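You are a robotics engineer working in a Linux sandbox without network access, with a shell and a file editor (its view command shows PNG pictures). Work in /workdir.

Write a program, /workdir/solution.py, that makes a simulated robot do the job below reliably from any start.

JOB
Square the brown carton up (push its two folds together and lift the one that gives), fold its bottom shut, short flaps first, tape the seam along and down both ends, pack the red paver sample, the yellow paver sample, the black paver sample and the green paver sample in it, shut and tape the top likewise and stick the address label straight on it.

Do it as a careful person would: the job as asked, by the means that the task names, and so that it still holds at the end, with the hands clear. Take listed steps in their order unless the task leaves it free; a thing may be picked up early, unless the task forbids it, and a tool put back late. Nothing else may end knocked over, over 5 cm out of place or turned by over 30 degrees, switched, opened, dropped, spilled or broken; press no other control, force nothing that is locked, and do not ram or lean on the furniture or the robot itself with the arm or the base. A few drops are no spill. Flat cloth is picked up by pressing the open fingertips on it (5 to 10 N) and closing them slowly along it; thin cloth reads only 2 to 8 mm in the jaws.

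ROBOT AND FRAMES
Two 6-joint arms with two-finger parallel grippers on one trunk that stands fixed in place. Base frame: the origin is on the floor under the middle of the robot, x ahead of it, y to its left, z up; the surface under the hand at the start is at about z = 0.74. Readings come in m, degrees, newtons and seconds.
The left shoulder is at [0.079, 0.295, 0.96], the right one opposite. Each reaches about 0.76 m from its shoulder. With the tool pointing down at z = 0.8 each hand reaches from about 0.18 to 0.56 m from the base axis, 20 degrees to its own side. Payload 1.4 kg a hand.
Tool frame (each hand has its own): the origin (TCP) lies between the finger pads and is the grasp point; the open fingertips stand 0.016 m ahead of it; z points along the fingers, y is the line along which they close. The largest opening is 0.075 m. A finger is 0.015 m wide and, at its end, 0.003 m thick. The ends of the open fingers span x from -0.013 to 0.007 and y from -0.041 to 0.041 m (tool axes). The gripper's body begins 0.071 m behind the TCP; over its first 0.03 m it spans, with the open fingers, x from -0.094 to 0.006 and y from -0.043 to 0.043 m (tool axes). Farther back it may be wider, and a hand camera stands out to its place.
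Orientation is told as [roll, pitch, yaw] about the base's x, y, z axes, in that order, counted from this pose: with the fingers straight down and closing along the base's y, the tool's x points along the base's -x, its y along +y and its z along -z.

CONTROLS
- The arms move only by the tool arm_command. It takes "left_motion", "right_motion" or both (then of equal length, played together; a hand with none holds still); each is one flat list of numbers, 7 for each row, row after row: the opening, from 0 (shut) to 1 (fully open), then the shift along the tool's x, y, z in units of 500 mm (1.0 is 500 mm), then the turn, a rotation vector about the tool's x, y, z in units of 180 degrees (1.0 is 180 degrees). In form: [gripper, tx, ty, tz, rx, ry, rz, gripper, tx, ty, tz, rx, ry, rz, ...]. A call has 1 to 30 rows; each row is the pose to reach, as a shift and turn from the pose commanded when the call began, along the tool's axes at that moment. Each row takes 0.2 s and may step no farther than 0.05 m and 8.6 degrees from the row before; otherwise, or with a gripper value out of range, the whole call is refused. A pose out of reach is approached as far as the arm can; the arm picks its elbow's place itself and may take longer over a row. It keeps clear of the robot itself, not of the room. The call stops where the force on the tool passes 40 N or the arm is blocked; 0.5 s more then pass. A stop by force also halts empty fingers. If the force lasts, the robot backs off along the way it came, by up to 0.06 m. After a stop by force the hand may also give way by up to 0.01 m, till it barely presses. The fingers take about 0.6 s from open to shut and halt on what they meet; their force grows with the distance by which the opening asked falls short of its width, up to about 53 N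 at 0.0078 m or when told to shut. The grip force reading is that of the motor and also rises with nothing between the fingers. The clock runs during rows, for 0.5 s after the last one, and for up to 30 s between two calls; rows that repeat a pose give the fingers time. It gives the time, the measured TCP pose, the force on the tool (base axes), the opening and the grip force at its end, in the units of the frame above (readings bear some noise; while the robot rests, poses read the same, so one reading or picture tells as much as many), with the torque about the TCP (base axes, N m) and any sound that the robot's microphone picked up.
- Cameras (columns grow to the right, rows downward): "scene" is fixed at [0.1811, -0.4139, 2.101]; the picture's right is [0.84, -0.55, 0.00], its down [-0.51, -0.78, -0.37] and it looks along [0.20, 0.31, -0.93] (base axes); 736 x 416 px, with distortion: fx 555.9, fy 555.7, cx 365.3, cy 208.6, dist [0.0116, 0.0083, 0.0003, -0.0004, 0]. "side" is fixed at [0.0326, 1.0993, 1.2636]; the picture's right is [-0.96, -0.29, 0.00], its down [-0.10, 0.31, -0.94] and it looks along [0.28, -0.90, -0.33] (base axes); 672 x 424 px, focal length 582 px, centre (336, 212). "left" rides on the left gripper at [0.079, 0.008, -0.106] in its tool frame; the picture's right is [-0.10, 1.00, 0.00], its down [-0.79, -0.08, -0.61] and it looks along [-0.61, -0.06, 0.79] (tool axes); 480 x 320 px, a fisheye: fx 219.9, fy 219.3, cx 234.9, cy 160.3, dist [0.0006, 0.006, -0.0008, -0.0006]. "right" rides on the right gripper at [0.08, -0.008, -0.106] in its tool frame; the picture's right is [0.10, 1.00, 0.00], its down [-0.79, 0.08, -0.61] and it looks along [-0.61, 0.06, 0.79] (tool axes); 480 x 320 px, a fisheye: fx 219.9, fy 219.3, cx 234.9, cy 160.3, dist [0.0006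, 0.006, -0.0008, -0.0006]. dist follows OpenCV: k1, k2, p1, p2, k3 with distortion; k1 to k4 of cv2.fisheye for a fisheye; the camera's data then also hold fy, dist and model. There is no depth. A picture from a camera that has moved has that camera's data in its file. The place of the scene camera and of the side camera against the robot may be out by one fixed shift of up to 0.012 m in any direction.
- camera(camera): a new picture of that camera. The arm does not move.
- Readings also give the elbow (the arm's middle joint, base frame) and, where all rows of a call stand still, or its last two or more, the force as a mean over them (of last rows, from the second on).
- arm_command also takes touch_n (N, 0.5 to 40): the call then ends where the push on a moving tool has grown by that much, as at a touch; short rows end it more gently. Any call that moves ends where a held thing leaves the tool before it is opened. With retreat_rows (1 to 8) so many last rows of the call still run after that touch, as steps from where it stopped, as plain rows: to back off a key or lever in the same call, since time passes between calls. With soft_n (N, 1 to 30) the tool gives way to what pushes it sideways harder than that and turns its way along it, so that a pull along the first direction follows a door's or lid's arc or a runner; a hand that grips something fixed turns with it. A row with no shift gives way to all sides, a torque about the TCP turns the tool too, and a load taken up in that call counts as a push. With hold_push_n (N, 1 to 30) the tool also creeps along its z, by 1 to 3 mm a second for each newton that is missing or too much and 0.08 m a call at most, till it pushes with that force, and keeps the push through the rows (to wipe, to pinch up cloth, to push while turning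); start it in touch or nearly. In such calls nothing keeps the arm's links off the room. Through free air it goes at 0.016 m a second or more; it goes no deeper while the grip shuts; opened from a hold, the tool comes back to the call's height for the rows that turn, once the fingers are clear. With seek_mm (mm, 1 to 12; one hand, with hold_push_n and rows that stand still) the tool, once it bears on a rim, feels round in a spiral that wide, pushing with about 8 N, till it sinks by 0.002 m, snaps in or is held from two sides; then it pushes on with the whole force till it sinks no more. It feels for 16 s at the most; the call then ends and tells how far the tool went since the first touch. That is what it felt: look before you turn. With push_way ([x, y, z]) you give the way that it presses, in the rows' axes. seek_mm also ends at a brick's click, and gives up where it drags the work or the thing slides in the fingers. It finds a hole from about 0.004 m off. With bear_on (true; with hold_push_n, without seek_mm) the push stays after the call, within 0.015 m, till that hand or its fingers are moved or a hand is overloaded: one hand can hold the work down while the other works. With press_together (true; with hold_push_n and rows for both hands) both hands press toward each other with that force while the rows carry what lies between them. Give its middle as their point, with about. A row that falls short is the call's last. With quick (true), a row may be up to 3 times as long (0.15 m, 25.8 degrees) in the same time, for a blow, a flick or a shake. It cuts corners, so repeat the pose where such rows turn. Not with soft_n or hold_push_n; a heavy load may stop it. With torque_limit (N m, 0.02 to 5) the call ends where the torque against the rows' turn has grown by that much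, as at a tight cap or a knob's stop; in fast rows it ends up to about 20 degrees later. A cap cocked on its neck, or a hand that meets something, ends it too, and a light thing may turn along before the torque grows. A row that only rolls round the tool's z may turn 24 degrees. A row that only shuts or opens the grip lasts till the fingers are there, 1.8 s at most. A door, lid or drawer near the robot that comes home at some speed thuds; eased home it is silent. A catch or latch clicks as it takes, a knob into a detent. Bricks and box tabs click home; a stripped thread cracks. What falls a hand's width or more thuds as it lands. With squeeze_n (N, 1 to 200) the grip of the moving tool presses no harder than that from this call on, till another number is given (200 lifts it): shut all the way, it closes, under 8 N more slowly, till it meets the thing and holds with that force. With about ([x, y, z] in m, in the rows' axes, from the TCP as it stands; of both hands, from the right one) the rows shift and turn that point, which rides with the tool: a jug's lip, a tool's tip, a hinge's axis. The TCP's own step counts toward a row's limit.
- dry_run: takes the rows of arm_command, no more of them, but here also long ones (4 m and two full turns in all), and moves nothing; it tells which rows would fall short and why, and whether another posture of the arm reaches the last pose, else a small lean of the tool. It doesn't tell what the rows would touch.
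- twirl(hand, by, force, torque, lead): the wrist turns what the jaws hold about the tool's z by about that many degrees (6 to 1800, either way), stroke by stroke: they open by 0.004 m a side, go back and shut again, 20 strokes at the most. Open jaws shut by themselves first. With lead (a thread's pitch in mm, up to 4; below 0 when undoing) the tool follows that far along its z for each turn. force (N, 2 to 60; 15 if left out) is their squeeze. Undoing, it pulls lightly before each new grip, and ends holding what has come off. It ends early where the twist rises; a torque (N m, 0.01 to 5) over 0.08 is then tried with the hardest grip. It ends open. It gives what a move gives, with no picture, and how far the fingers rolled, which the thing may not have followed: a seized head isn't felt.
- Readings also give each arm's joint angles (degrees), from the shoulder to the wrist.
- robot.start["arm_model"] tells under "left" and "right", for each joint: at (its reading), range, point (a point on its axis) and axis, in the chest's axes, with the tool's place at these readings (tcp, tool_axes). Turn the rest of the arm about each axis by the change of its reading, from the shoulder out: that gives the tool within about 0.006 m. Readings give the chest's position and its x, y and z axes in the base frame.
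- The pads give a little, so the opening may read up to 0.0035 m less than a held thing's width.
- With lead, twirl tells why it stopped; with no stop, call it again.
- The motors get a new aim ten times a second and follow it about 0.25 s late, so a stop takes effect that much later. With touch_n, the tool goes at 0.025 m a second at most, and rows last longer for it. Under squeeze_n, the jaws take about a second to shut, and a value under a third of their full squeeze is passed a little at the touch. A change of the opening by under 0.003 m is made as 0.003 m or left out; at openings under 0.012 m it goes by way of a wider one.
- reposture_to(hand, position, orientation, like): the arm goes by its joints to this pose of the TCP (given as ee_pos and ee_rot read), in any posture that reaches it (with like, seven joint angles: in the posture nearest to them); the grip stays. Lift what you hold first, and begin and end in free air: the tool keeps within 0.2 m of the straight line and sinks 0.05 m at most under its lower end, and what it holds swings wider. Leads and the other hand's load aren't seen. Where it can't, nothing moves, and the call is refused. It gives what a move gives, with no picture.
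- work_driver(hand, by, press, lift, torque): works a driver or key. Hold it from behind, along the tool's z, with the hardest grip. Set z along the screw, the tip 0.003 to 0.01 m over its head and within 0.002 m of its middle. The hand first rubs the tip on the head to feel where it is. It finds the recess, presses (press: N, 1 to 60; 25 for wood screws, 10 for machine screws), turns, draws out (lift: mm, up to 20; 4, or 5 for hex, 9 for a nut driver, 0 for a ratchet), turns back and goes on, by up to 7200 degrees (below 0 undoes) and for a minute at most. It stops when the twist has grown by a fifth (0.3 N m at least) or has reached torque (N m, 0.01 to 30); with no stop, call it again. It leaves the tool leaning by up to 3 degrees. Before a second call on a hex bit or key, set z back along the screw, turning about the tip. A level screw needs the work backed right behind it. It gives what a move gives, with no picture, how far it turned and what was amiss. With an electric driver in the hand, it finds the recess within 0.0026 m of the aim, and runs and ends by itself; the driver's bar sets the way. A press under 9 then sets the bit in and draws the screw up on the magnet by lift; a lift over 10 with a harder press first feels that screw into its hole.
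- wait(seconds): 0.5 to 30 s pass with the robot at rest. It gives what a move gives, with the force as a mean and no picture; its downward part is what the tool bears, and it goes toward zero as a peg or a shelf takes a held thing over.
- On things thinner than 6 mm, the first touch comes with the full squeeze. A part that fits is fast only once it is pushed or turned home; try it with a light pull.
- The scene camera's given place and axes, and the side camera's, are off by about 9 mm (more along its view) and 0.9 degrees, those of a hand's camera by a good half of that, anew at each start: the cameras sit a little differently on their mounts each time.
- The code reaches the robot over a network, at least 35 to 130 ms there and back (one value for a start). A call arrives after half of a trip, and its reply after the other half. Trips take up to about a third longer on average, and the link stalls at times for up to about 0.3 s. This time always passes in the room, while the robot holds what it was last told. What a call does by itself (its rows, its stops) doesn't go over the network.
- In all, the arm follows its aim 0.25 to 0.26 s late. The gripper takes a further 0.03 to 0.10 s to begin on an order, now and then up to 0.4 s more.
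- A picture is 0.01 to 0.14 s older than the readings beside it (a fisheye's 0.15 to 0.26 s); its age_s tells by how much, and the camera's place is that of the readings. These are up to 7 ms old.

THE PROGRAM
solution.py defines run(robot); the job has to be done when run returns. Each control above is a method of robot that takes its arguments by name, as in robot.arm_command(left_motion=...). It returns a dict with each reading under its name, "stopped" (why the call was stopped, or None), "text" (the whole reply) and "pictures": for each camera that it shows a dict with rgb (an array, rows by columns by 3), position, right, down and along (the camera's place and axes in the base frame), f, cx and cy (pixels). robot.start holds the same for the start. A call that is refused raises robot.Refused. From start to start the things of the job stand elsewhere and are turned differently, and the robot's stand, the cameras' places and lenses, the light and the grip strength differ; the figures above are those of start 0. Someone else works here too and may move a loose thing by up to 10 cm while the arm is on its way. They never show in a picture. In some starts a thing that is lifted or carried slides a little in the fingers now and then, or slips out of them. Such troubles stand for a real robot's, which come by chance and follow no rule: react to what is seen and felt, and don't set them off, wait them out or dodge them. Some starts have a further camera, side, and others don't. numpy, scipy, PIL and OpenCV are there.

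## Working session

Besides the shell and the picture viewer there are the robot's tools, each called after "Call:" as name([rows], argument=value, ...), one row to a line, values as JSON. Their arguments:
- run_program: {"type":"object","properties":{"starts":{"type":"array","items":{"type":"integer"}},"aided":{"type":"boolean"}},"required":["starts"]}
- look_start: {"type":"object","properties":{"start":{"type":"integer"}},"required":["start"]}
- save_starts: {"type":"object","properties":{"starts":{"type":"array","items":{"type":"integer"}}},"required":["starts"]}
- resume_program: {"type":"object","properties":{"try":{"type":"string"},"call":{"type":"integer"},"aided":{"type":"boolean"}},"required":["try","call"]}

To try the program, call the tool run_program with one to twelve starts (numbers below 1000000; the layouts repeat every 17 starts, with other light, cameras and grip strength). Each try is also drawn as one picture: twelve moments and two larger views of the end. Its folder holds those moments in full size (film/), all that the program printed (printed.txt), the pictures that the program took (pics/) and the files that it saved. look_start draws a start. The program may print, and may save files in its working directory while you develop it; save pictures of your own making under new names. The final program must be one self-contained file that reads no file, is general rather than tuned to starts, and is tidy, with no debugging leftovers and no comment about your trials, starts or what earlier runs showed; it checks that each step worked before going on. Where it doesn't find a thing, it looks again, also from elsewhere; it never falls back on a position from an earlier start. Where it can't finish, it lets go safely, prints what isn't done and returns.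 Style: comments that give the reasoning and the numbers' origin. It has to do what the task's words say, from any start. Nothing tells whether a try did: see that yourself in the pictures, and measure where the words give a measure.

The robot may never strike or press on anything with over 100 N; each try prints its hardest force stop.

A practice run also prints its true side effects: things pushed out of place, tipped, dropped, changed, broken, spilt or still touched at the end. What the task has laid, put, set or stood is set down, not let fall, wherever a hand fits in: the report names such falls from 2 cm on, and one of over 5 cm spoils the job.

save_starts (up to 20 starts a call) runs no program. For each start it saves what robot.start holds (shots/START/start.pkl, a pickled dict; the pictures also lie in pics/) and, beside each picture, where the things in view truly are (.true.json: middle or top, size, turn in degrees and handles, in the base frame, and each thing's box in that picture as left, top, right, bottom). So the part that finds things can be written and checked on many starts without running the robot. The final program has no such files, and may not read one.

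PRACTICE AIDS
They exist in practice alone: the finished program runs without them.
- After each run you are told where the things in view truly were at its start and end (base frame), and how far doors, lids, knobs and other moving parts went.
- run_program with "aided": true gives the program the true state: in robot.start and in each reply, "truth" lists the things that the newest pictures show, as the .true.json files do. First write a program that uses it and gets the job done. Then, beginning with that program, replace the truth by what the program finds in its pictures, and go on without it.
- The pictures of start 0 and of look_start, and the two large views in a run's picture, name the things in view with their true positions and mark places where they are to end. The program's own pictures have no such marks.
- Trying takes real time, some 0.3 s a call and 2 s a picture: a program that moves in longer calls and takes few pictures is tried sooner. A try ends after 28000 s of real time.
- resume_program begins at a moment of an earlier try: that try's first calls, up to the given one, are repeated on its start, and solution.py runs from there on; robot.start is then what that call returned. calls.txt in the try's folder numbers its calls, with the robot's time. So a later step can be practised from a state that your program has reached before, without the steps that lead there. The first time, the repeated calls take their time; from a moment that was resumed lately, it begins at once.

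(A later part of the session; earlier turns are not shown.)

```bash
cd /workdir/dev; sed -n 660,970p job.py
```

```text
            self.travel(R, F('right', 0, 0.058, y, push, off=0.04), F('right', 0, 0.058, y, push, off=0.022), v=0.06)
            rig.trim(R)
            rig.go(R, *[F('right', a, 0.057, y, push, f) for a, f in ((0, 0), (10, 2.5), (20, 5 + more), (35, 4.5 + more))], v=0.04)
            if R.miss < 0.02:
                rig.go(R, F('right', 55, 0.052, -0.04, push, 3.5 + more), F('right', 72, 0.052, -0.036, push, 3.5 + more), v=0.05)
            bent = R.miss < 0.02
            rig.go(R, F('right', 45, 0.055, -0.04, push), F('right', 20 * bent, 0.06, -0.04, push, off=0.018), v=0.1)
            if bent:
                break
        else:
            raise Failed('the right short flap does not bend')
        R.opening = 0.95
        rig.go(R, hold(20, 0.06, 0, 0.02), hold(30, 0.054, 0, 0.012), v=0.1)
        self.press_right_flap(40)
        rig.grip(L, 0.3)
        rig.go(L, self.on_box(pinch('near', 0, H, 0.11)), v=0.12)

    def press_right_flap(self, start):
        rig, R, hold = self.rig, self.rig.right, self.over_right_wall
        for more in (0, 1, 2):
            rig.go(R, hold(start, 0.05, 1), hold(60, 0.048, 3 + more), hold(80, 0.045, 4 + more), hold(), v=0.06)
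            if R.at.p[2] - R.goal.p[2] < 0.008:
                break
            rig.go(R, hold(60, 0.05, 0), v=0.06)
        else:
            raise Failed('the right short flap jams')
        R.opening = 0.62
        rig.go(R, hold(f=5.5))

    def fold_left_flap(self):
        """Crease the left flap against the right hand's brace, in line with it lest the box turn; it springs half way back."""
        rig, (L, R), F = self.rig, self.rig.arms, self.at_flap
        push, held, L.opening = aim(-14, 54, 80), R.goal, 0
        rig.go(L, F('left', 0, 0.11, 0.02, push, off=0.035), v=0.12)
        for more in (0, 1, 2):
            self.see_box({**ALL_UP, 'right': 105})
            rig.go(L, F('left', 0, 0.057, 0.03, push, off=0.03), F('left', 0, 0.057, 0.03, push, off=0.018), v=0.1)
            rig.trim(L)
            for a, r, f in ((10, 0.057, 2.5), (22, 0.057, 5), (36, 0.056, 5), (55, 0.052, 4), (80, 0.046, 4.5), (107, 0.042, 6)):
                brace = (f + more) * max(np.cos(np.radians(a)), 0) * self.box.R[:, 0]
                rig.both((F('left', a, r, 0.03, push, f + more), pushing(held, -held.bears[0] - brace, TIP)), v=0.04)
                if L.miss > 0.02:
                    break
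            else:
                rig.go(L, *[F('left', a, 0.045, 0.03, push) for a in (80, 55)], F('left', 50, 0.045, 0.03, push).shifted(0, 0, 0.07), v=0.1)
                return
            rig.both((F('left', 0, 0.06, 0.03, push, off=0.035), held), v=0.08)
        raise Failed('the left short flap does not bend')

    def fold_short_flaps(self):
        self.fold_right_flap()
        self.fold_left_flap()

    def fold_near_flap(self, rest):
        """The left hand straddles the near flap, which stands at the angle rest, and bends it over while its inner finger
        holds the left short flap down; then the right hand takes over. True if the flap is down."""
        rig, (L, R), H, P, hold = self.rig, self.rig.arms, self.H, self.on_box, self.over_right_wall
        L.opening = 0.45 + rest / 200
        rig.go(L, P(fork(H, rest, 0.11)), v=0.12)
        self.see_box({**ALL_UP, 'near': rest, 'right': 105, 'left': 55 + rest}, L)
        rig.go(L, P(fork(H, rest, 0.10)), P(fork(H, rest, 0.055)), v=0.08)
        rig.grip(L, 0.17)
        rig.go(L, P(fork(H, rest, 0.02), -2 * Z), P(fork(H, rest), -5 * Z), v=0.05)
        if L.miss < 0.02:
            rig.go(L, P(fork(H, 25), -6 * Z), P(fork(H, 48), -7 * Z), w=15)
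        if L.miss > 0.022:
            rig.go(L, P(fork(H, rest + 10, 0.01)), w=15)
            rig.grip(L, 0.45)
            rig.go(L, P(fork(H, rest + 10, 0.11)), v=0.08)
            return False

        def near(angle, f=0, off=0.004):
            """A flat hand meets the flap with the tip's rough corner. A push flatter than 0.4 : 1 would tip the box, a steeper one slip."""
            return P(on_flap('near', angle, H, 0.054, 0.045, aim(115, 33), off)[0], (0, min(0.15 + (90 - angle) / 110, 0.4) * f, -f))
        R.opening = 0.85
        rig.go(R, hold(85, 0.045, 0), hold(85, 0.045, 0).shifted(0, 0, 0.03), P(tip_at((0.085, 0.02, H + 0.1), aim(115, 42, 6))), v=0.12)
        R.opening = 0
        rig.both((P(fork(H, 52, 0.002), -8 * Z), near(45).shifted(0, 0, 0.06)), (P(fork(H, 65, 0.008), -9 * Z), near(50, off=0.025)), v=0.12, w=15)
        rig.trim(R)
        rig.both((P(fork(H, 65, 0.008), -9 * Z), near(55)), (P(fork(H, 65, 0.009), -6 * Z), near(59, 5)), (P(fork(H, 63, 0.012), -2 * Z), near(62, 8)), v=0.04)
        # The least rub would drag the box. So the jaws open and go out toward the flap's edge, where there is room under it, before they leave.
        L.opening = 0.4
        out = fork(H, 62, 0.048).along(0, -0.003, 0)
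        rig.both((P(fork(H, 62, 0.022).along(0, -0.005, 0)), near(62, 8.5)), (P(out), near(64, 9)), v=0.06)
        rig.both((P(out.along(0, 0, -0.06)), near(66, 9)), (P(fork(H, 45, 0.05).along(0, 0, -0.08)), near(68, 9)), v=0.1)
        if R.miss < 0.018:
            rig.go(R, near(80, 10), near(92, 13), v=0.04)
        return R.miss < 0.018

    def fold_long_flaps(self):
        rig, (L, R), H, P, hold = self.rig, self.rig.arms, self.H, self.on_box, self.over_right_wall
        for rest in (0, 20, 20):
            if self.fold_near_flap(rest):
                break
            R.opening = 0.95 * (R.opening > 0)
            rig.go(R, Pose(R.goal.p, R.goal.R), R.goal.along(0, 0, -0.03).shifted(0, 0, 0.06), v=0.1)
            self.see_box({**ALL_UP, 'near': 20, 'right': 80, 'left': 80}, L, R)
            R.opening = 0.95
            self.travel(R, hold(40, 0.06, 0).shifted(0, 0, 0.06), hold(40, 0.055, 0, 0.012))
            self.press_right_flap(50)
        else:
            raise Failed('the near flap does not go down')

        def far(angle, radius=0.05, f=0):
            return P(pinch('far', angle, H, radius), -f * Z, 0 * Z)
        L.opening = 0.7
        rig.go(L, L.goal.shifted(0, 0, 0.04), far(0, 0.12), v=0.12)
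        self.see_box({'far': -3}, L)
        rig.go(L, far(0, 0.11), far(0), v=0.12)
        rig.grip(L, 0)
        if L.width < 0.0015:
            raise Failed('the left hand missed the far flap')
        rig.go(L, *[far(a, f=3) for a in (10, 30, 50, 70)], w=18)
        if L.miss > 0.025:
            raise Failed('the far flap jams')
        rig.go(L, far(50), far(37))
        rig.grip(L, 0.3)
        rig.go(L, far(37, 0.11))
        L.opening = 0.6

        def astride(y, rise, sideways=0, f=0):
            return P(straddle(H, y, rise), vec(0, -sideways, -f))
        rig.go(L, astride(0.022, 0.085), astride(0.022, 0.055), v=0.1)
        rig.go(L, astride(0.018, 0.042, 1.5, 2), astride(0.004, 0.025, 2.5, 6), astride(0, 0.01, 1, 9), astride(0, 0, 0, 12), v=0.04)
        rig.move({R: R.line(R.goal.along(0, 0, -0.08), v=0.1), L: L.line(astride(0, 0, 0, 17))})
        if abs(L.at.p[2] - L.goal.p[2]) > 0.015:
            raise Failed('the long flaps do not lie flat')
        self.box_size(H + 0.006)
        self.holding_down = L

    def shut(self):
        self.fold_short_flaps()
        self.fold_long_flaps()

    # ---- Taping ----

    def tape(self):
        rig, (L, R), H = self.rig, self.rig.arms, self.H
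        grip = ROLLER.inv() @ self.take(R, 'gun', lambda: (GRIP_B, 0.7, 1))

        def gun(x, z, lean, fx=0.0, fz=0.0):
            return self.on_box(Pose((x, 0, H + z), rot(Y, -lean) @ GUN_UP) @ grip, (fx, 0, fz), grip.inv().p)

        def lay(*poses):
            rig.heard = ''
            rig.go(R, *poses, v=0.04)
            return 'rip' in rig.heard
        self.travel(R, gun(0.165, -0.034, 3))
        self.see_box({}, R)
        rig.go(R, gun(0.145, -0.034, 3), v=0.05)
        rig.trim(R)
        laid = [lay(gun(0.127, -0.034, 3), gun(0.124, -0.034, 3, -5.5), gun(0.124, -0.006, 3, -5.5, 1))]
        rig.go(R, gun(0.127, 0.002, 4, -1, 1), gun(0.128, 0.028, 8), v=0.05)      # well clear of the rim, at which the roller could jam
        rig.trim(R, tol=0.005)
        laid += [lay(gun(0.102, 0.026, 15), gun(0.102, 0.013, 15), gun(0.102, 0.013, 15, 0, -7), gun(0.02, 0.013, 15, -0.5, -7))]
        rig.go(L, Pose(L.goal.p, L.goal.R), L.goal.along(0, 0, -0.05), v=0.08)
        self.holding_down = None
        steady = tip_at((-0.09, 0.063, H + 0.005), aim(-45, 22, -85))
        if H == BOTTOM:     # the empty box would slide from the roller at the last wall
            L.opening = 0
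            self.travel(L, self.on_box(steady.shifted(0, 0, 0.03)), self.on_box(steady), self.on_box(steady, -12 * Z), v=0.05)
        else:
            self.park(L)
        laid += [lay(gun(0, 0.013, 20, -0.5, -6.5), gun(-0.1, 0.013, 36, -0.5, -6.5))]
        rig.go(R, gun(-0.106, 0.016, 37, 0, -1), gun(-0.134, 0.016, 40), gun(-0.134, -0.016, 45), v=0.04)
        laid += [lay(gun(-0.124, -0.016, 45, 2), gun(-0.122, -0.016, 45, 6), gun(-0.122, -0.04, 46, 6, -0.3))]
        rig.heard = ''
        rig.go(R, gun(-0.135, -0.04, 46), v=0.05)
        if H == BOTTOM:
            rig.go(L, self.on_box(steady), self.on_box(steady.shifted(0, 0.05, 0.03)), v=0.1)
            self.park(L)
        rig.go(R, gun(-0.22, -0.03, 40), v=0.05)
        cut = 'snap' in rig.heard
        rig.go(R, gun(-0.22, 0.05, 36), v=0.1)
        self.put(R, self.gun_spot)
        self.taped = laid, cut

    # ---- Turning over ----

    def swing_over(self):
        """Between two fingertips below and beside its centre of mass (0.11 m up), the box swings over by its own weight."""
        rig, (L, R) = self.rig, self.rig.arms

        def tips(B, y, z, out=0.0, f=0.0):      # a tip touches with its corner, 0.008 m nearer than its middle
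            return [pushing(B @ tip_at((s * (0.116 + out), y + 0.008, z), R3), B.R @ vec(-s * f, 0, 0), TIP) for s, R3 in ((-1, aim(12, 50, -95)), (1, aim(135, 40, 50)))]
        L.opening = R.opening = 0
        B, end, y, z = self.box, self.upright_spot, -0.017, 0.087
        self.place_hands(*tips(B, y, z, 0.03))
        rig.both(tips(B, y, z, 0.015))
        rig.trim(L, R)
        rig.both(tips(B, y, z, 0.002), tips(B, y, z, 0, 8), v=0.04)
        rig.both(tips(B, y, 0.158, 0, 8), v=0.04)
        rig.call('wait', seconds=1.5)
        # It hangs some 35 degrees short of upright, so it is rolled flat over the edge that lands first.
        rig.both(tips(end, -0.06, 0.155, 0, 8), v=0.06, w=15)
        rig.both(*[tips(end, y, z, 0, 8) for y, z in ((-0.06, 0.116), (-0.03, 0.112), (0, 0.096), (0.017, 0.078))], v=0.04)
        rig.both(tips(end, 0.017, 0.08), tips(end, 0.017, 0.082, 0.03), v=0.05)
        self.box = end
        self.box_size(TOP + FLAP)
        self.park(R)

    def turn_over(self):
        rig, L = self.rig, self.rig.left
        self.see_box({}, L)
        for _ in range(3):
            self.swing_over()
            self.travel(L, in_box(self.box, 1, 0, 0.225, 0, 46))
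            self.see_box({}, L)
            # Either way up the box has the same outline, so a fingertip feels whether it is open.
            rig.go(L, in_box(self.box, 1, 0, 0.155, 0, 50), v=0.08)
            upright = L.miss < 0.012
            rig.go(L, in_box(self.box, 1, 0, 0.225, 0, 46))
            if upright:
                self.H = TOP
                return
        raise Failed('the carton does not turn over')

    # ---- Packing ----

    def pack(self, name):
        rig, L = self.rig, self.rig.left
        layer, side = divmod(PAVERS.index(name), 2)
        side, dips = 1 - 2 * side, (52, 60, 68)
        self.find(name)
        for _ in range(3):
            if self.paver_grip(L, name, dips)[2] < 0.15:
                self.move_paver(name, placed(self.box, outline((-LONG, LONG), (-WIDE, WIDE)) + (0, 0, 0, 0.04)))
        grip = self.take(L, name, lambda: self.paver_grip(L, name, dips))
        held_dip = np.degrees(np.arcsin(-grip.R[2, 2]))
        dip = min(held_dip, 56)
        low = 0.036 + 0.035 * layer + 0.035 * np.sin(np.radians(held_dip - dip))

        def at(y, z, tilt=0, dip=dip):
            return in_box(self.box, side, y, z, tilt, dip)
        self.travel(L, at(0, 0.225, 0, 46))
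        self.see_box(ALL_UP)
        rig.go(L, at(0, 0.215, 0, 46), v=0.08)
        rig.trim(L)
        rig.go(L, at(0, 0.17, 0, 50), at(0.005, 0.135, 3, 52), at(0.036, low + 0.04, 16), v=0.08)
        rig.trim(L)
        rig.go(L, at(0.036, low, 16), v=0.05)
        self.release(L, 0.7)
        del self.at[name]
        rig.go(L, at(0.03, low + 0.04, 16), at(0.005, 0.135, 3, 52), at(0, 0.17, 0, 50), at(0, 0.225, 0, 46), v=0.1)

    # ---- The label ----

    def label(self):
        rig, (L, R), P = self.rig, self.rig.arms, self.on_box
        H = TOP + 0.002
        self.park(R)
        self.see_box({})
        L.opening = 0.4
        self.find('label')
        for _ in range(4):
            def at(x, up=0.0):
                return self.at['label'] @ tip_at((x, 0, 0.075 + up), aim(0, dip, roll))

            def easy(style):
                poses = [self.at['label'] @ tip_at((x, 0, z), aim(0, *style)) for x, z in ((-0.075, 0.085), (-0.038, 0.075))]
                return ease(L, poses, self.blocks('label'), 12, 0.012) - style[0] / 100 + style[1] / 1000
            dip, roll = best([(d, r) for d in (28, 36, 44, 52) for r in (90, -90)], easy)[0]
            self.travel(L, at(-0.08, 0.015))
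            if self.find('label', L):
                break
        rig.go(L, at(-0.07, 0.003), v=0.05)
        rig.trim(L)
        rig.go(L, at(-0.038), v=0.05)
        rig.trim(L)
        rig.grip(L, 0, rows=5)
        rig.go(L, at(-0.038, 0.015), at(-0.05, 0.04), v=0.03)
        rig.go(L, at(-0.10, 0.10), v=0.06)
        L.carried = np.array([(0, 0, z, 0.04) for z in (0.04, 0.08)])

        def hanging(h):
            """The hand h over the top, so placed that the label's free end stays on its mark."""
            return P(tip_at((0.058 - np.sqrt(0.097 ** 2 - min(h, 0.064) ** 2), 0.032, H + h), aim(0, 28, roll)))

        def dab(x, up=0.0, f=0.0):
            return P(tip_at((x, 0.028, H + 0.002 + up), aim(130, 55, 15)), -f * Z)
        self.travel(L, hanging(0.11))
        R.opening = 0
        self.travel(R, dab(0.11, 0.08))
        rig.go(L, hanging(0.075), v=0.06)
        rig.trim(L)
        rig.go(L, *[hanging(h) for h in (0.064, 0.055, 0.045, 0.03, 0.018, 0.006)], v=0.03)
        L.carried = np.zeros((0, 4))
        for x in (0.045, 0.015, -0.015, -0.045):
            rig.go(R, dab(x, 0.02), dab(x), dab(x, f=7), v=0.06)
            if x == 0.015:
                rig.grip(L, 0.12)
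                rig.go(L, hanging(0.009).shifted(self.box.R @ vec(-0.035, 0, 0)), v=0.02)
                rig.go(L, L.goal.along(0, 0, -0.07).shifted(0, 0, 0.03))
            rig.go(R, dab(x), dab(x, 0.02), v=0.06)
        rig.go(R, dab(0.0, 0.08))

    def tidy(self):
        L, R = self.rig.arms
        self.park(L)
        self.carrying(self.move_gun, self.gun_home)
        self.park(R)

    def steps(self):
        return [('look the table over', self.survey), ('make room', self.make_room), ('square the carton up', self.square_up),
                ('stand it bottom up', self.stand_up), ('fold the bottom shut', self.shut), ('tape the bottom', self.tape),
                ('turn the carton upright', self.turn_over), *[('pack the %s paver' % name, lambda name=name: self.carrying(self.pack, name)) for name in PAVERS],
                ('fold the top shut', self.shut), ('tape the top', self.tape), ('stick the label on', self.label), ('put the tape gun back', self.tidy)]
```

```bash
cd /workdir/dev; cat core.py flaps.py
```

```text
import re
from reg import *

PARK = vec(-75, 5, 90, 70, 90, 0)
SURVEY = {'left': [[-45, 12, 124, 49, 53, 52], [1, 39, 83, 58, 50, 63], [9, -11, 144, 18, 77, 111], [38, 5, 118, 35, 115, 50], [27, 22, 91, 52, 109, 26], [19, 42, 51, 81, 119, 41], [26, 12, 130, -9, 110, -83], [13, 34, 70, 73, 65, -105], [4, 44, 67, 78, 55, -88]],
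          'right': [[-47, 17, 116, 41, 49, 42], [0, 7, 128, 36, 51, 86], [36, 19, 78, 82, 117, 49], [24, 25, 73, 62, 104, 33], [12, 33, 63, 71, 59, -37], [41, 0, 136, 21, 124, -109], [20, 0, 141, -2, 95, -107], [0, 35, 70, 71, 60, -112], [-20, 34, 81, 80, 75, -102]]}
FLEX = vec(0, 0.05, 0.05, 0.27, 0.1, 0.1)
PLAY = vec(0.16, 0.07, 0.07, 0.07, 0.07, 0.07)
DRAG = vec(0.35, 0.7, 0.8, 1.4, 1.2, 1.3)
STIFF = vec(80, 80, 80, 10, 10, 10)
TIP = vec(-0.003, 0, 0.014)
MARKS = np.array([[3.5, -40.1, 15.1], [3.5, 40.1, 15.1], [3.3, -62.3, -70.8], [4.0, 63.4, -63.2]]) / 1000


class Failed(Exception):
    pass


class Upset(Failed):
    pass


def weight_torque(kin, q, masses):
    T, P, A = kin.frames(q)
    tau = np.zeros(6)
    for j, m, c in masses(T, P):
        d = c - P[:j + 1]
        tau[:j + 1] += 9.81 * m * (A[:j + 1, 1] * d[:, 0] - A[:j + 1, 0] * d[:, 1])
    return tau


def link_masses(T, P):
    return ((1, 1.2, (P[1] + P[2]) / 2), (2, 0.9, (P[2] + P[3]) / 2), (3, 0.45, (P[3] + P[4]) / 2),
            (4, 0.4, P[4]), (5, 0.7, T @ vec(-0.044, 0, -0.09)))


def pushing(T, force, point):
    T = Pose(T.p, T.R)
    T.bears = (-np.asarray(force, float), point)
    return T


def steps(a, b, v=0.2, w=35, least=1):
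    d, ang = a.gap(b)
    fa, fb = getattr(a, 'bears', None), getattr(b, 'bears', None)
    point = (fb or fa or (0, 0 * Z))[1]
    fa, fb = (f[0] if f else 0 * Z for f in (fa, fb))
    n = max(int(max(d / (v * 0.2), ang / (w * 0.2), np.linalg.norm(fb - fa) / 3)) + 1, least)
    return [pushing(a.toward(b, t), -fa - t * (fb - fa), point) for t in np.arange(1, n + 1) / n]


def through(start, poses, v=0.2, w=35):
    out = []
    for T in poses:
        out += steps(out[-1] if out else start, T, v, w)
    return out


class Arm:
    def __init__(self, side, reading):
        self.side, self.kin = side, Kinematics(side)
        self.offset, self.base, self.mount = np.zeros(6), Pose(), None
        self.opening = 1.0
        self.load, self.carried = (0.0, 0 * Z), np.zeros((0, 4))
        self.bias, self.lead = np.zeros(6), np.zeros(6)
        self.read(reading)
        self.cmd, self.first, self.unsure = self.motor, self.q, True
        self.goal = self.at

    def read(self, r):
        s = self.side
        if s + '_ee_pos' in r:
            self.motor = Pose(r[s + '_ee_pos'], rpy_to_R(r[s + '_ee_rot']))
            q = self.kin.inverse(self.motor)
            rough = np.array(r[s + '_joint angles'])[[0, 1, 3, 4, 5, 6]]
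            self.q = rough if q is None or np.abs(q - rough).max() > 0.3 else (q + rough) / 2
            self.force, self.torque = np.array(r[s + '_ft_force']), np.array(r[s + '_ft_torque'])
            self.width, self.squeeze = r[s + '_grip_width'], r[s + '_grasp_force']

    def load_torque(self, q, push=None):
        T, P, A = self.kin.frames(q)
        tau = np.zeros(6)
        for force, point in ((-9.81 * self.load[0] * Z, self.load[1]), push or (0 * Z, 0 * Z)):
            tau += (np.cross(T @ point - P, force) * A).sum(1)
        return tau

    def bend(self, q):
        return self.offset + FLEX * (weight_torque(self.kin, q, link_masses) + self.load_torque(q))

    def pose_of(self, q):
        return self.base @ self.kin.forward(q + self.bend(q))

    @property
    def at(self):
        return self.pose_of(self.q)

    @property
    def miss(self):
        return self.at.gap(self.goal)[0]

    def joints_for(self, T):
        q = self.kin.inverse(self.base.inv() @ T)
        return None if q is None else q - self.bend(q)

    def margin(self, T):
        q = self.kin.inverse(self.base.inv() @ T)
        if q is None:
            return -99.0
        q = q - self.offset
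        return min((q - self.kin.LOW).min(), (self.kin.HIGH - q).min(), q[2] - 22)

    def give(self, T):
        """Compliance matrix (m / N) of the soft joints at the fingertip."""
        tool, P, A = self.kin.frames(self.kin.inverse(self.base.inv() @ T))
        J = np.cross(A, tool @ TIP - P)
        return J.T / STIFF @ J

    def line(self, *poses, v=0.2, w=35):
        return through(self.goal, poses, v, w)

    def swing(self, T, v=0.2, w=35, start=None):
        q0, q1 = self.joints_for(start or self.goal), self.joints_for(T)
        if q1 is None:
            raise Failed('the %s hand cannot reach %s' % (self.side, T))
        P = [self.pose_of(q0 + (q1 - q0) * t) for t in np.linspace(0, 1, 9)]
        d, ang = np.max([a.gap(b) for a, b in zip(P, P[1:])], 0) * 8
        n = int(max(d / (v * 0.2), ang / (w * 0.2))) + 1
        return [self.pose_of(q0 + (q1 - q0) * (i + 1) / n) for i in range(n)]

    def motor_rows(self, path, rest):
        """Poses to command so that the hand truly follows the path."""
        last = self.joints_for(self.goal)
        rows = []
        for T in path + [path[-1]] * rest:
            q = self.joints_for(T)
            if q is None:
                raise Failed('the %s hand cannot reach %s' % (self.side, T))
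            if last is not None:
                self.lead = np.clip(self.lead + 3 * (q - last), -DRAG, DRAG)
            if rest and len(rows) == len(path) + rest - 1:
                self.lead = np.zeros(6)
            last = q
            q = q + self.lead + self.bias - np.degrees(self.load_torque(q, getattr(T, 'bears', None)) / STIFF)
            q = np.clip(q, np.maximum(self.kin.LOW + 0.3, [-999, -999, 17, -999, -999, -999]), self.kin.HIGH - 0.3)
            rows.append(self.kin.forward(q))
        return rows


class Rig:
    def __init__(self, robot):
        self.robot = robot
        self.left, self.right = Arm('left', robot.start), Arm('right', robot.start)
        self.arms = (self.left, self.right)
        self.scene_pose = None
        self.heard = ''

    def other(self, arm):
        return self.left if arm is self.right else self.right

    def call(self, name, **kw):
        r = getattr(self.robot, name)(**kw)
        self.heard += str(r.get('heard') or '')
        for a in self.arms:
            a.read(r)
        return r

    def send(self, rows, **kw):
        """Play motor poses, 30 rows a call; the reason if the robot stopped them."""
        while True:
            fine = {a: [a.cmd] for a in rows}
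            for row in zip(*rows.values()):
                d, ang = np.max([p[-1].gap(T) for p, T in zip(fine.values(), row)], 0)
                k = int(max(d / 0.048, ang / 8.3)) + 1
                for p, T in zip(fine.values(), row):
                    p += [p[-1].toward(T, j / k) for j in range(1, k + 1)]
            total = len(p) - 1
            size = -(-total // -(-total // 30))
            motion = {}
            for a, p in fine.items():
                D = [a.cmd.inv() @ T for T in p[1:size + 1]]
                motion[a.side + '_motion'] = [float(x) for T in D for x in (a.opening, *(T.p / 0.5), *(rotvec(T.R) / np.pi))]
            reply = self.call('arm_command', **motion, **kw)
            stop, short = reply['stopped'], re.search(r'(left|right) hand out of reach.*?row (\d+).*?short by ([\d.]+) m', reply['text'])
            if short and not stop:      # such a row is the call's last, and its command ends somewhere on its way
                row = int(short.group(2))
                for a, p in fine.items():
                    left_over = float(short.group(3)) / (p[row].gap(p[row - 1])[0] + 1e-6) * (a.side == short.group(1))
                    a.cmd, a.goal, a.lead, a.unsure = p[row].toward(p[row - 1], min(left_over, 1)), a.at, np.zeros(6), True
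                return short.group(0)
            if not stop:
                for a, p in fine.items():
                    a.cmd = p[size]
                if size == total:
                    return None
                rows = {a: p[size + 1:] for a, p in fine.items()}
                continue
            # Any stop sets the commands of both hands to where the hands are.
            row = re.search(r'row (\d+)', stop)
            row = min(int(row.group(1)), size) if row else size
            idle = {a: a.cmd for a in self.arms if a not in rows}
            for a in self.arms:
                a.cmd, a.unsure = a.motor, True
            if 'left the tool' in stop and not any(a.load[0] for a in rows):     # a flap leaves the fingers often
                rows = {a: p[row:] for a, p in fine.items()}
                rows.update({a: [T] * (total + 1 - row) for a, T in idle.items()})
                continue
            for a, p in fine.items():
                if "row's line" in stop:
                    line = [S.toward(T, t) for S, T in zip(p, p[1:row + 1]) for t in np.linspace(0, 1, 11)]
                    a.cmd = min(line, key=lambda T: np.linalg.norm(T.p - a.motor.p))
                a.goal, a.lead = a.at, np.zeros(6)
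            for a, T in idle.items():
                if "row's line" in stop and T.gap(a.cmd)[0] > 0.008:
                    self.send({a: [T] * 2})
                else:
                    a.goal = a.at
            return stop

    def move(self, paths, rest=2, **kw):
        n = max(len(p) for p in paths.values())
        stop = self.send({a: a.motor_rows(list(p) + [p[-1]] * (n - len(p)), rest) for a, p in paths.items()}, **kw)
        if not stop:
            for a, p in paths.items():
                a.goal = p[-1]
        for a in paths:
            if a.load[0] and (a.width < 0.012 or 'left the tool' in (stop or '')):
                raise Upset('the %s hand lost its load' % a.side)
        return stop

    def go(self, arm, *poses, v=0.2, w=35, **kw):
        return self.move({arm: arm.line(*poses, v=v, w=w)}, **kw)

    def both(self, *pairs, v=0.2, w=35, **kw):
        """Both hands pass their poses, given as (left, right), at the same moments."""
        paths = {a: [a.goal] for a in self.arms}
        for pair in pairs:
            n = max(len(steps(p[-1], T, v, w)) for p, T in zip(paths.values(), pair))
            for p, T in zip(paths.values(), pair):
                p += steps(p[-1], T, v, w, n)
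        return self.move({a: p[1:] for a, p in paths.items()}, **kw)

    def jump(self, arm, T, **kw):
        return self.move({arm: arm.swing(T)}, **kw)

    def grip(self, arm, opening, rows=3, **kw):
        arm.opening = opening
        return self.move({arm: [arm.goal] * rows}, rest=0, **kw)

    def trim(self, *arms, tol=0.0015, tries=2):
        """Take out what friction and load left between the goal and the hand (free air only)."""
        for _ in range(tries):
            off = [a for a in arms if a.miss > tol or a.at.gap(a.goal)[1] > 1.0]
            if not off:
                return
            for a in off:
                e = a.joints_for(a.goal) - a.q
                a.lead = np.clip(4 * e, -DRAG, DRAG)
                a.bias += e - np.clip(e, -DRAG, DRAG)
            self.move({a: [a.goal] * 2 for a in off})

    def resync(self, arm):
        """Commands are relative; where the last one is not known exactly, an absolute one (in free air) makes it known."""
        if not arm.unsure:
            return
        q = arm.joints_for(arm.goal) - np.degrees(arm.load_torque(arm.q) / STIFF)
        T = arm.kin.forward(q)
        try:
            self.call('reposture_to', hand=arm.side, position=T.p.tolist(), orientation=[float(x) for x in R_to_rpy(T.R)], like=np.insert(q, 2, 0).tolist())
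        except self.robot.Refused:
            return
        arm.cmd, arm.bias, arm.lead, arm.unsure = T, np.zeros(6), np.zeros(6), False

    def look(self, camera):
        p = Picture(self.call('camera', camera=camera)['pictures'][camera])
        for a in self.arms:
            if a.side == camera:
                p.q, p.lag = a.q, np.tanh((a.q - a.kin.inverse(a.cmd)) / 0.3)
                if a.mount is None:
                    a.mount = a.motor.inv() @ p.pose
                p.pose = a.pose_of(a.q + PLAY * p.lag) @ a.mount
        if camera == 'scene' and self.scene_pose:
            p.pose = self.scene_pose
        return p

    def park(self, *arms):
        self.move({a: a.swing(a.pose_of(PARK)) for a in arms or self.arms})


def finger_marks(pictures):
    """Pixels of the two fingertips and the fingers' two outer corners; the hand stays put in its own pictures."""
    g = np.percentile(np.array([p.rgb.max(-1) for p in pictures], np.float32), 85, axis=0)
    g = cv2.resize(g.astype(np.float32), None, fx=4, fy=4, interpolation=cv2.INTER_CUBIC)
    dark, light = np.median(g[1080:1200, 760:1160]), np.median(g[200:400, 500:1400])
    n, lab = cv2.connectedComponents((g < 0.55 * dark + 0.45 * light).astype(np.uint8))
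    hand = lab == np.bincount(lab[1080:1200, 760:1160].ravel(), minlength=n)[1:].argmax() + 1
    v, u = np.nonzero(hand[:1100])
    marks = []
    for side, dv, du in ((-1, 1, 0), (1, 1, 0), (-1, 0, 1), (1, 0, 1)):
        half = (u - 940) * side > 0
        s = (-dv * v + du * side * u)[half]
        top = s > s.max() - 4
        marks.append((u[half][top].mean(), v[half][top].mean()))
    return (np.array(marks) + 0.5) / 4 - 0.5


def level_hit(T, rays, z=TABLE):
    d = rays @ T.R.T
    return (T.p + d * ((z - T.p[2]) / d[:, 2])[:, None])[:, :2]


def calibrate(rig, scene, shots):
    """Fit the scene camera's pose and each arm's joint zeros, base and camera mount to the pictures."""
    grid = Grid()
    ref = texture(scene, grid)[0]
    given = scene.pose
    mounts = {a: a.mount for a in rig.arms}
    marks = {a: shots[a][0].local_rays(finger_marks(shots[a])) for a in rig.arms}
    spread = np.r_[[0.009] * 3, [0.012] * 3, np.tile(np.r_[0.008, 0.015, 0.015, [0.04] * 3, [0.006] * 3, [0.008] * 3, 0.012, 0.012, 0.006, 0.004, 0.006], 2)]

    def apply(z):
        x = z * spread
        for a, y in zip(rig.arms, (x[6:23], x[23:])):
            a.offset, a.mount = np.degrees(y[:6]), nudged(mounts[a], y[6:12])
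            a.base = Pose().turned(X, np.degrees(y[15]), a.kin.base).turned(Y, np.degrees(y[16]) - 0.5, a.kin.base).shifted(y[12:15])
            # The hand's axes are read degrees off, its place only millimetres: so the likeliest base undoes the joints' shift.
            a.base = a.base.shifted(a.kin.forward(a.first).p - a.kin.forward(a.first + a.offset).p)
        return nudged(given, x[:6])

    def camera_pose(a, p):
        return a.pose_of(p.q + PLAY * p.lag) @ a.mount

    def misses(z):
        S = apply(z)
        return [level_hit(camera_pose(a, p), rays) - level_hit(S, seen) for a, p, rays, seen in pairs]

    def residual(z):
        out = [m.ravel() / 0.006 for m in misses(z)]
        for a in rig.arms:
            d = a.mount.inv() @ (MARKS if a is rig.right else MARKS[[1, 0, 3, 2]] * [1, -1, 1])
            out.append((d / np.linalg.norm(d, axis=1)[:, None] - marks[a]).ravel() / 0.002)
        return np.concatenate(out + [z])

    z = np.zeros(len(spread))
    for final in (False, True):
        scene.pose = apply(z)
        ref = texture(scene, grid)[0]
        pairs = []
        for a in rig.arms:
            for p in shots[a]:
                found = locate(p, ref, grid, camera_pose(a, p), final)
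                if found and len(found[1]) >= 20:
                    pick = np.random.default_rng(0).permutation(len(found[1]))[:60]
                    pairs.append((a, p, p.local_rays(found[1][pick]), scene.local_rays(scene.project(found[2][pick]))))
        for _ in range(3):
            z = least_squares(residual, z, max_nfev=4, loss='soft_l1', f_scale=2.0).x
            rms = np.array([np.sqrt((m ** 2).mean()) for m in misses(z)])
            if rms.max() < 0.003:
                break
            pairs.pop(rms.argmax())
    rig.scene_pose = scene.pose = apply(z)
    for a in rig.arms:
        a.goal = a.pose_of(a.kin.inverse(a.cmd))
        for p in shots[a]:
            p.pose = camera_pose(a, p)
    return min(sum(p[0] is a for p in pairs) for a in rig.arms)

from plan import *

LONG, WIDE, FLAP = 0.112, 0.0766, 0.075     # half length and half width to the walls' middles; a flap's depth
SIDES = {'right': 0, 'far': 90, 'left': 180, 'near': -90}


def hinge(side, angle, H):
    """Frame on a flap's hinge, z up the flap; at angle 0 (standing) it has the box's axes."""
    turn = Pose(R=rot(Z, SIDES[side]))
    return turn @ Pose((LONG if side in ('left', 'right') else WIDE, 0, H), rot(Y, -angle)) @ turn.inv()


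def on_flap(side, angle, H, radius, across, R, off=0.004):
    """Hand with its tip on the outer face of a flap, and the direction in which it pushes."""
    F, out = hinge(side, angle, H), rot(Z, SIDES[side]) @ X
    return tip_at(F @ (off * out + across * np.abs(np.cross(Z, out)) + radius * Z), R), -F.R @ out


def pinch(side, angle, H, radius=0.05):
    return hinge(side, angle, H) @ Pose((-0.06, 0, radius), aim(0, 50))


def fork(H, tilt, rise=0.0):
    return Pose((0, -0.072, H - 0.007), rot(X, -tilt)) @ tip_at((-0.074, -0.006, rise), aim(0, 38))


def straddle(H, y=0.0, rise=0.0):
    return tip_at((-0.07, y, H + 0.008 + rise), aim(0, 45))
```

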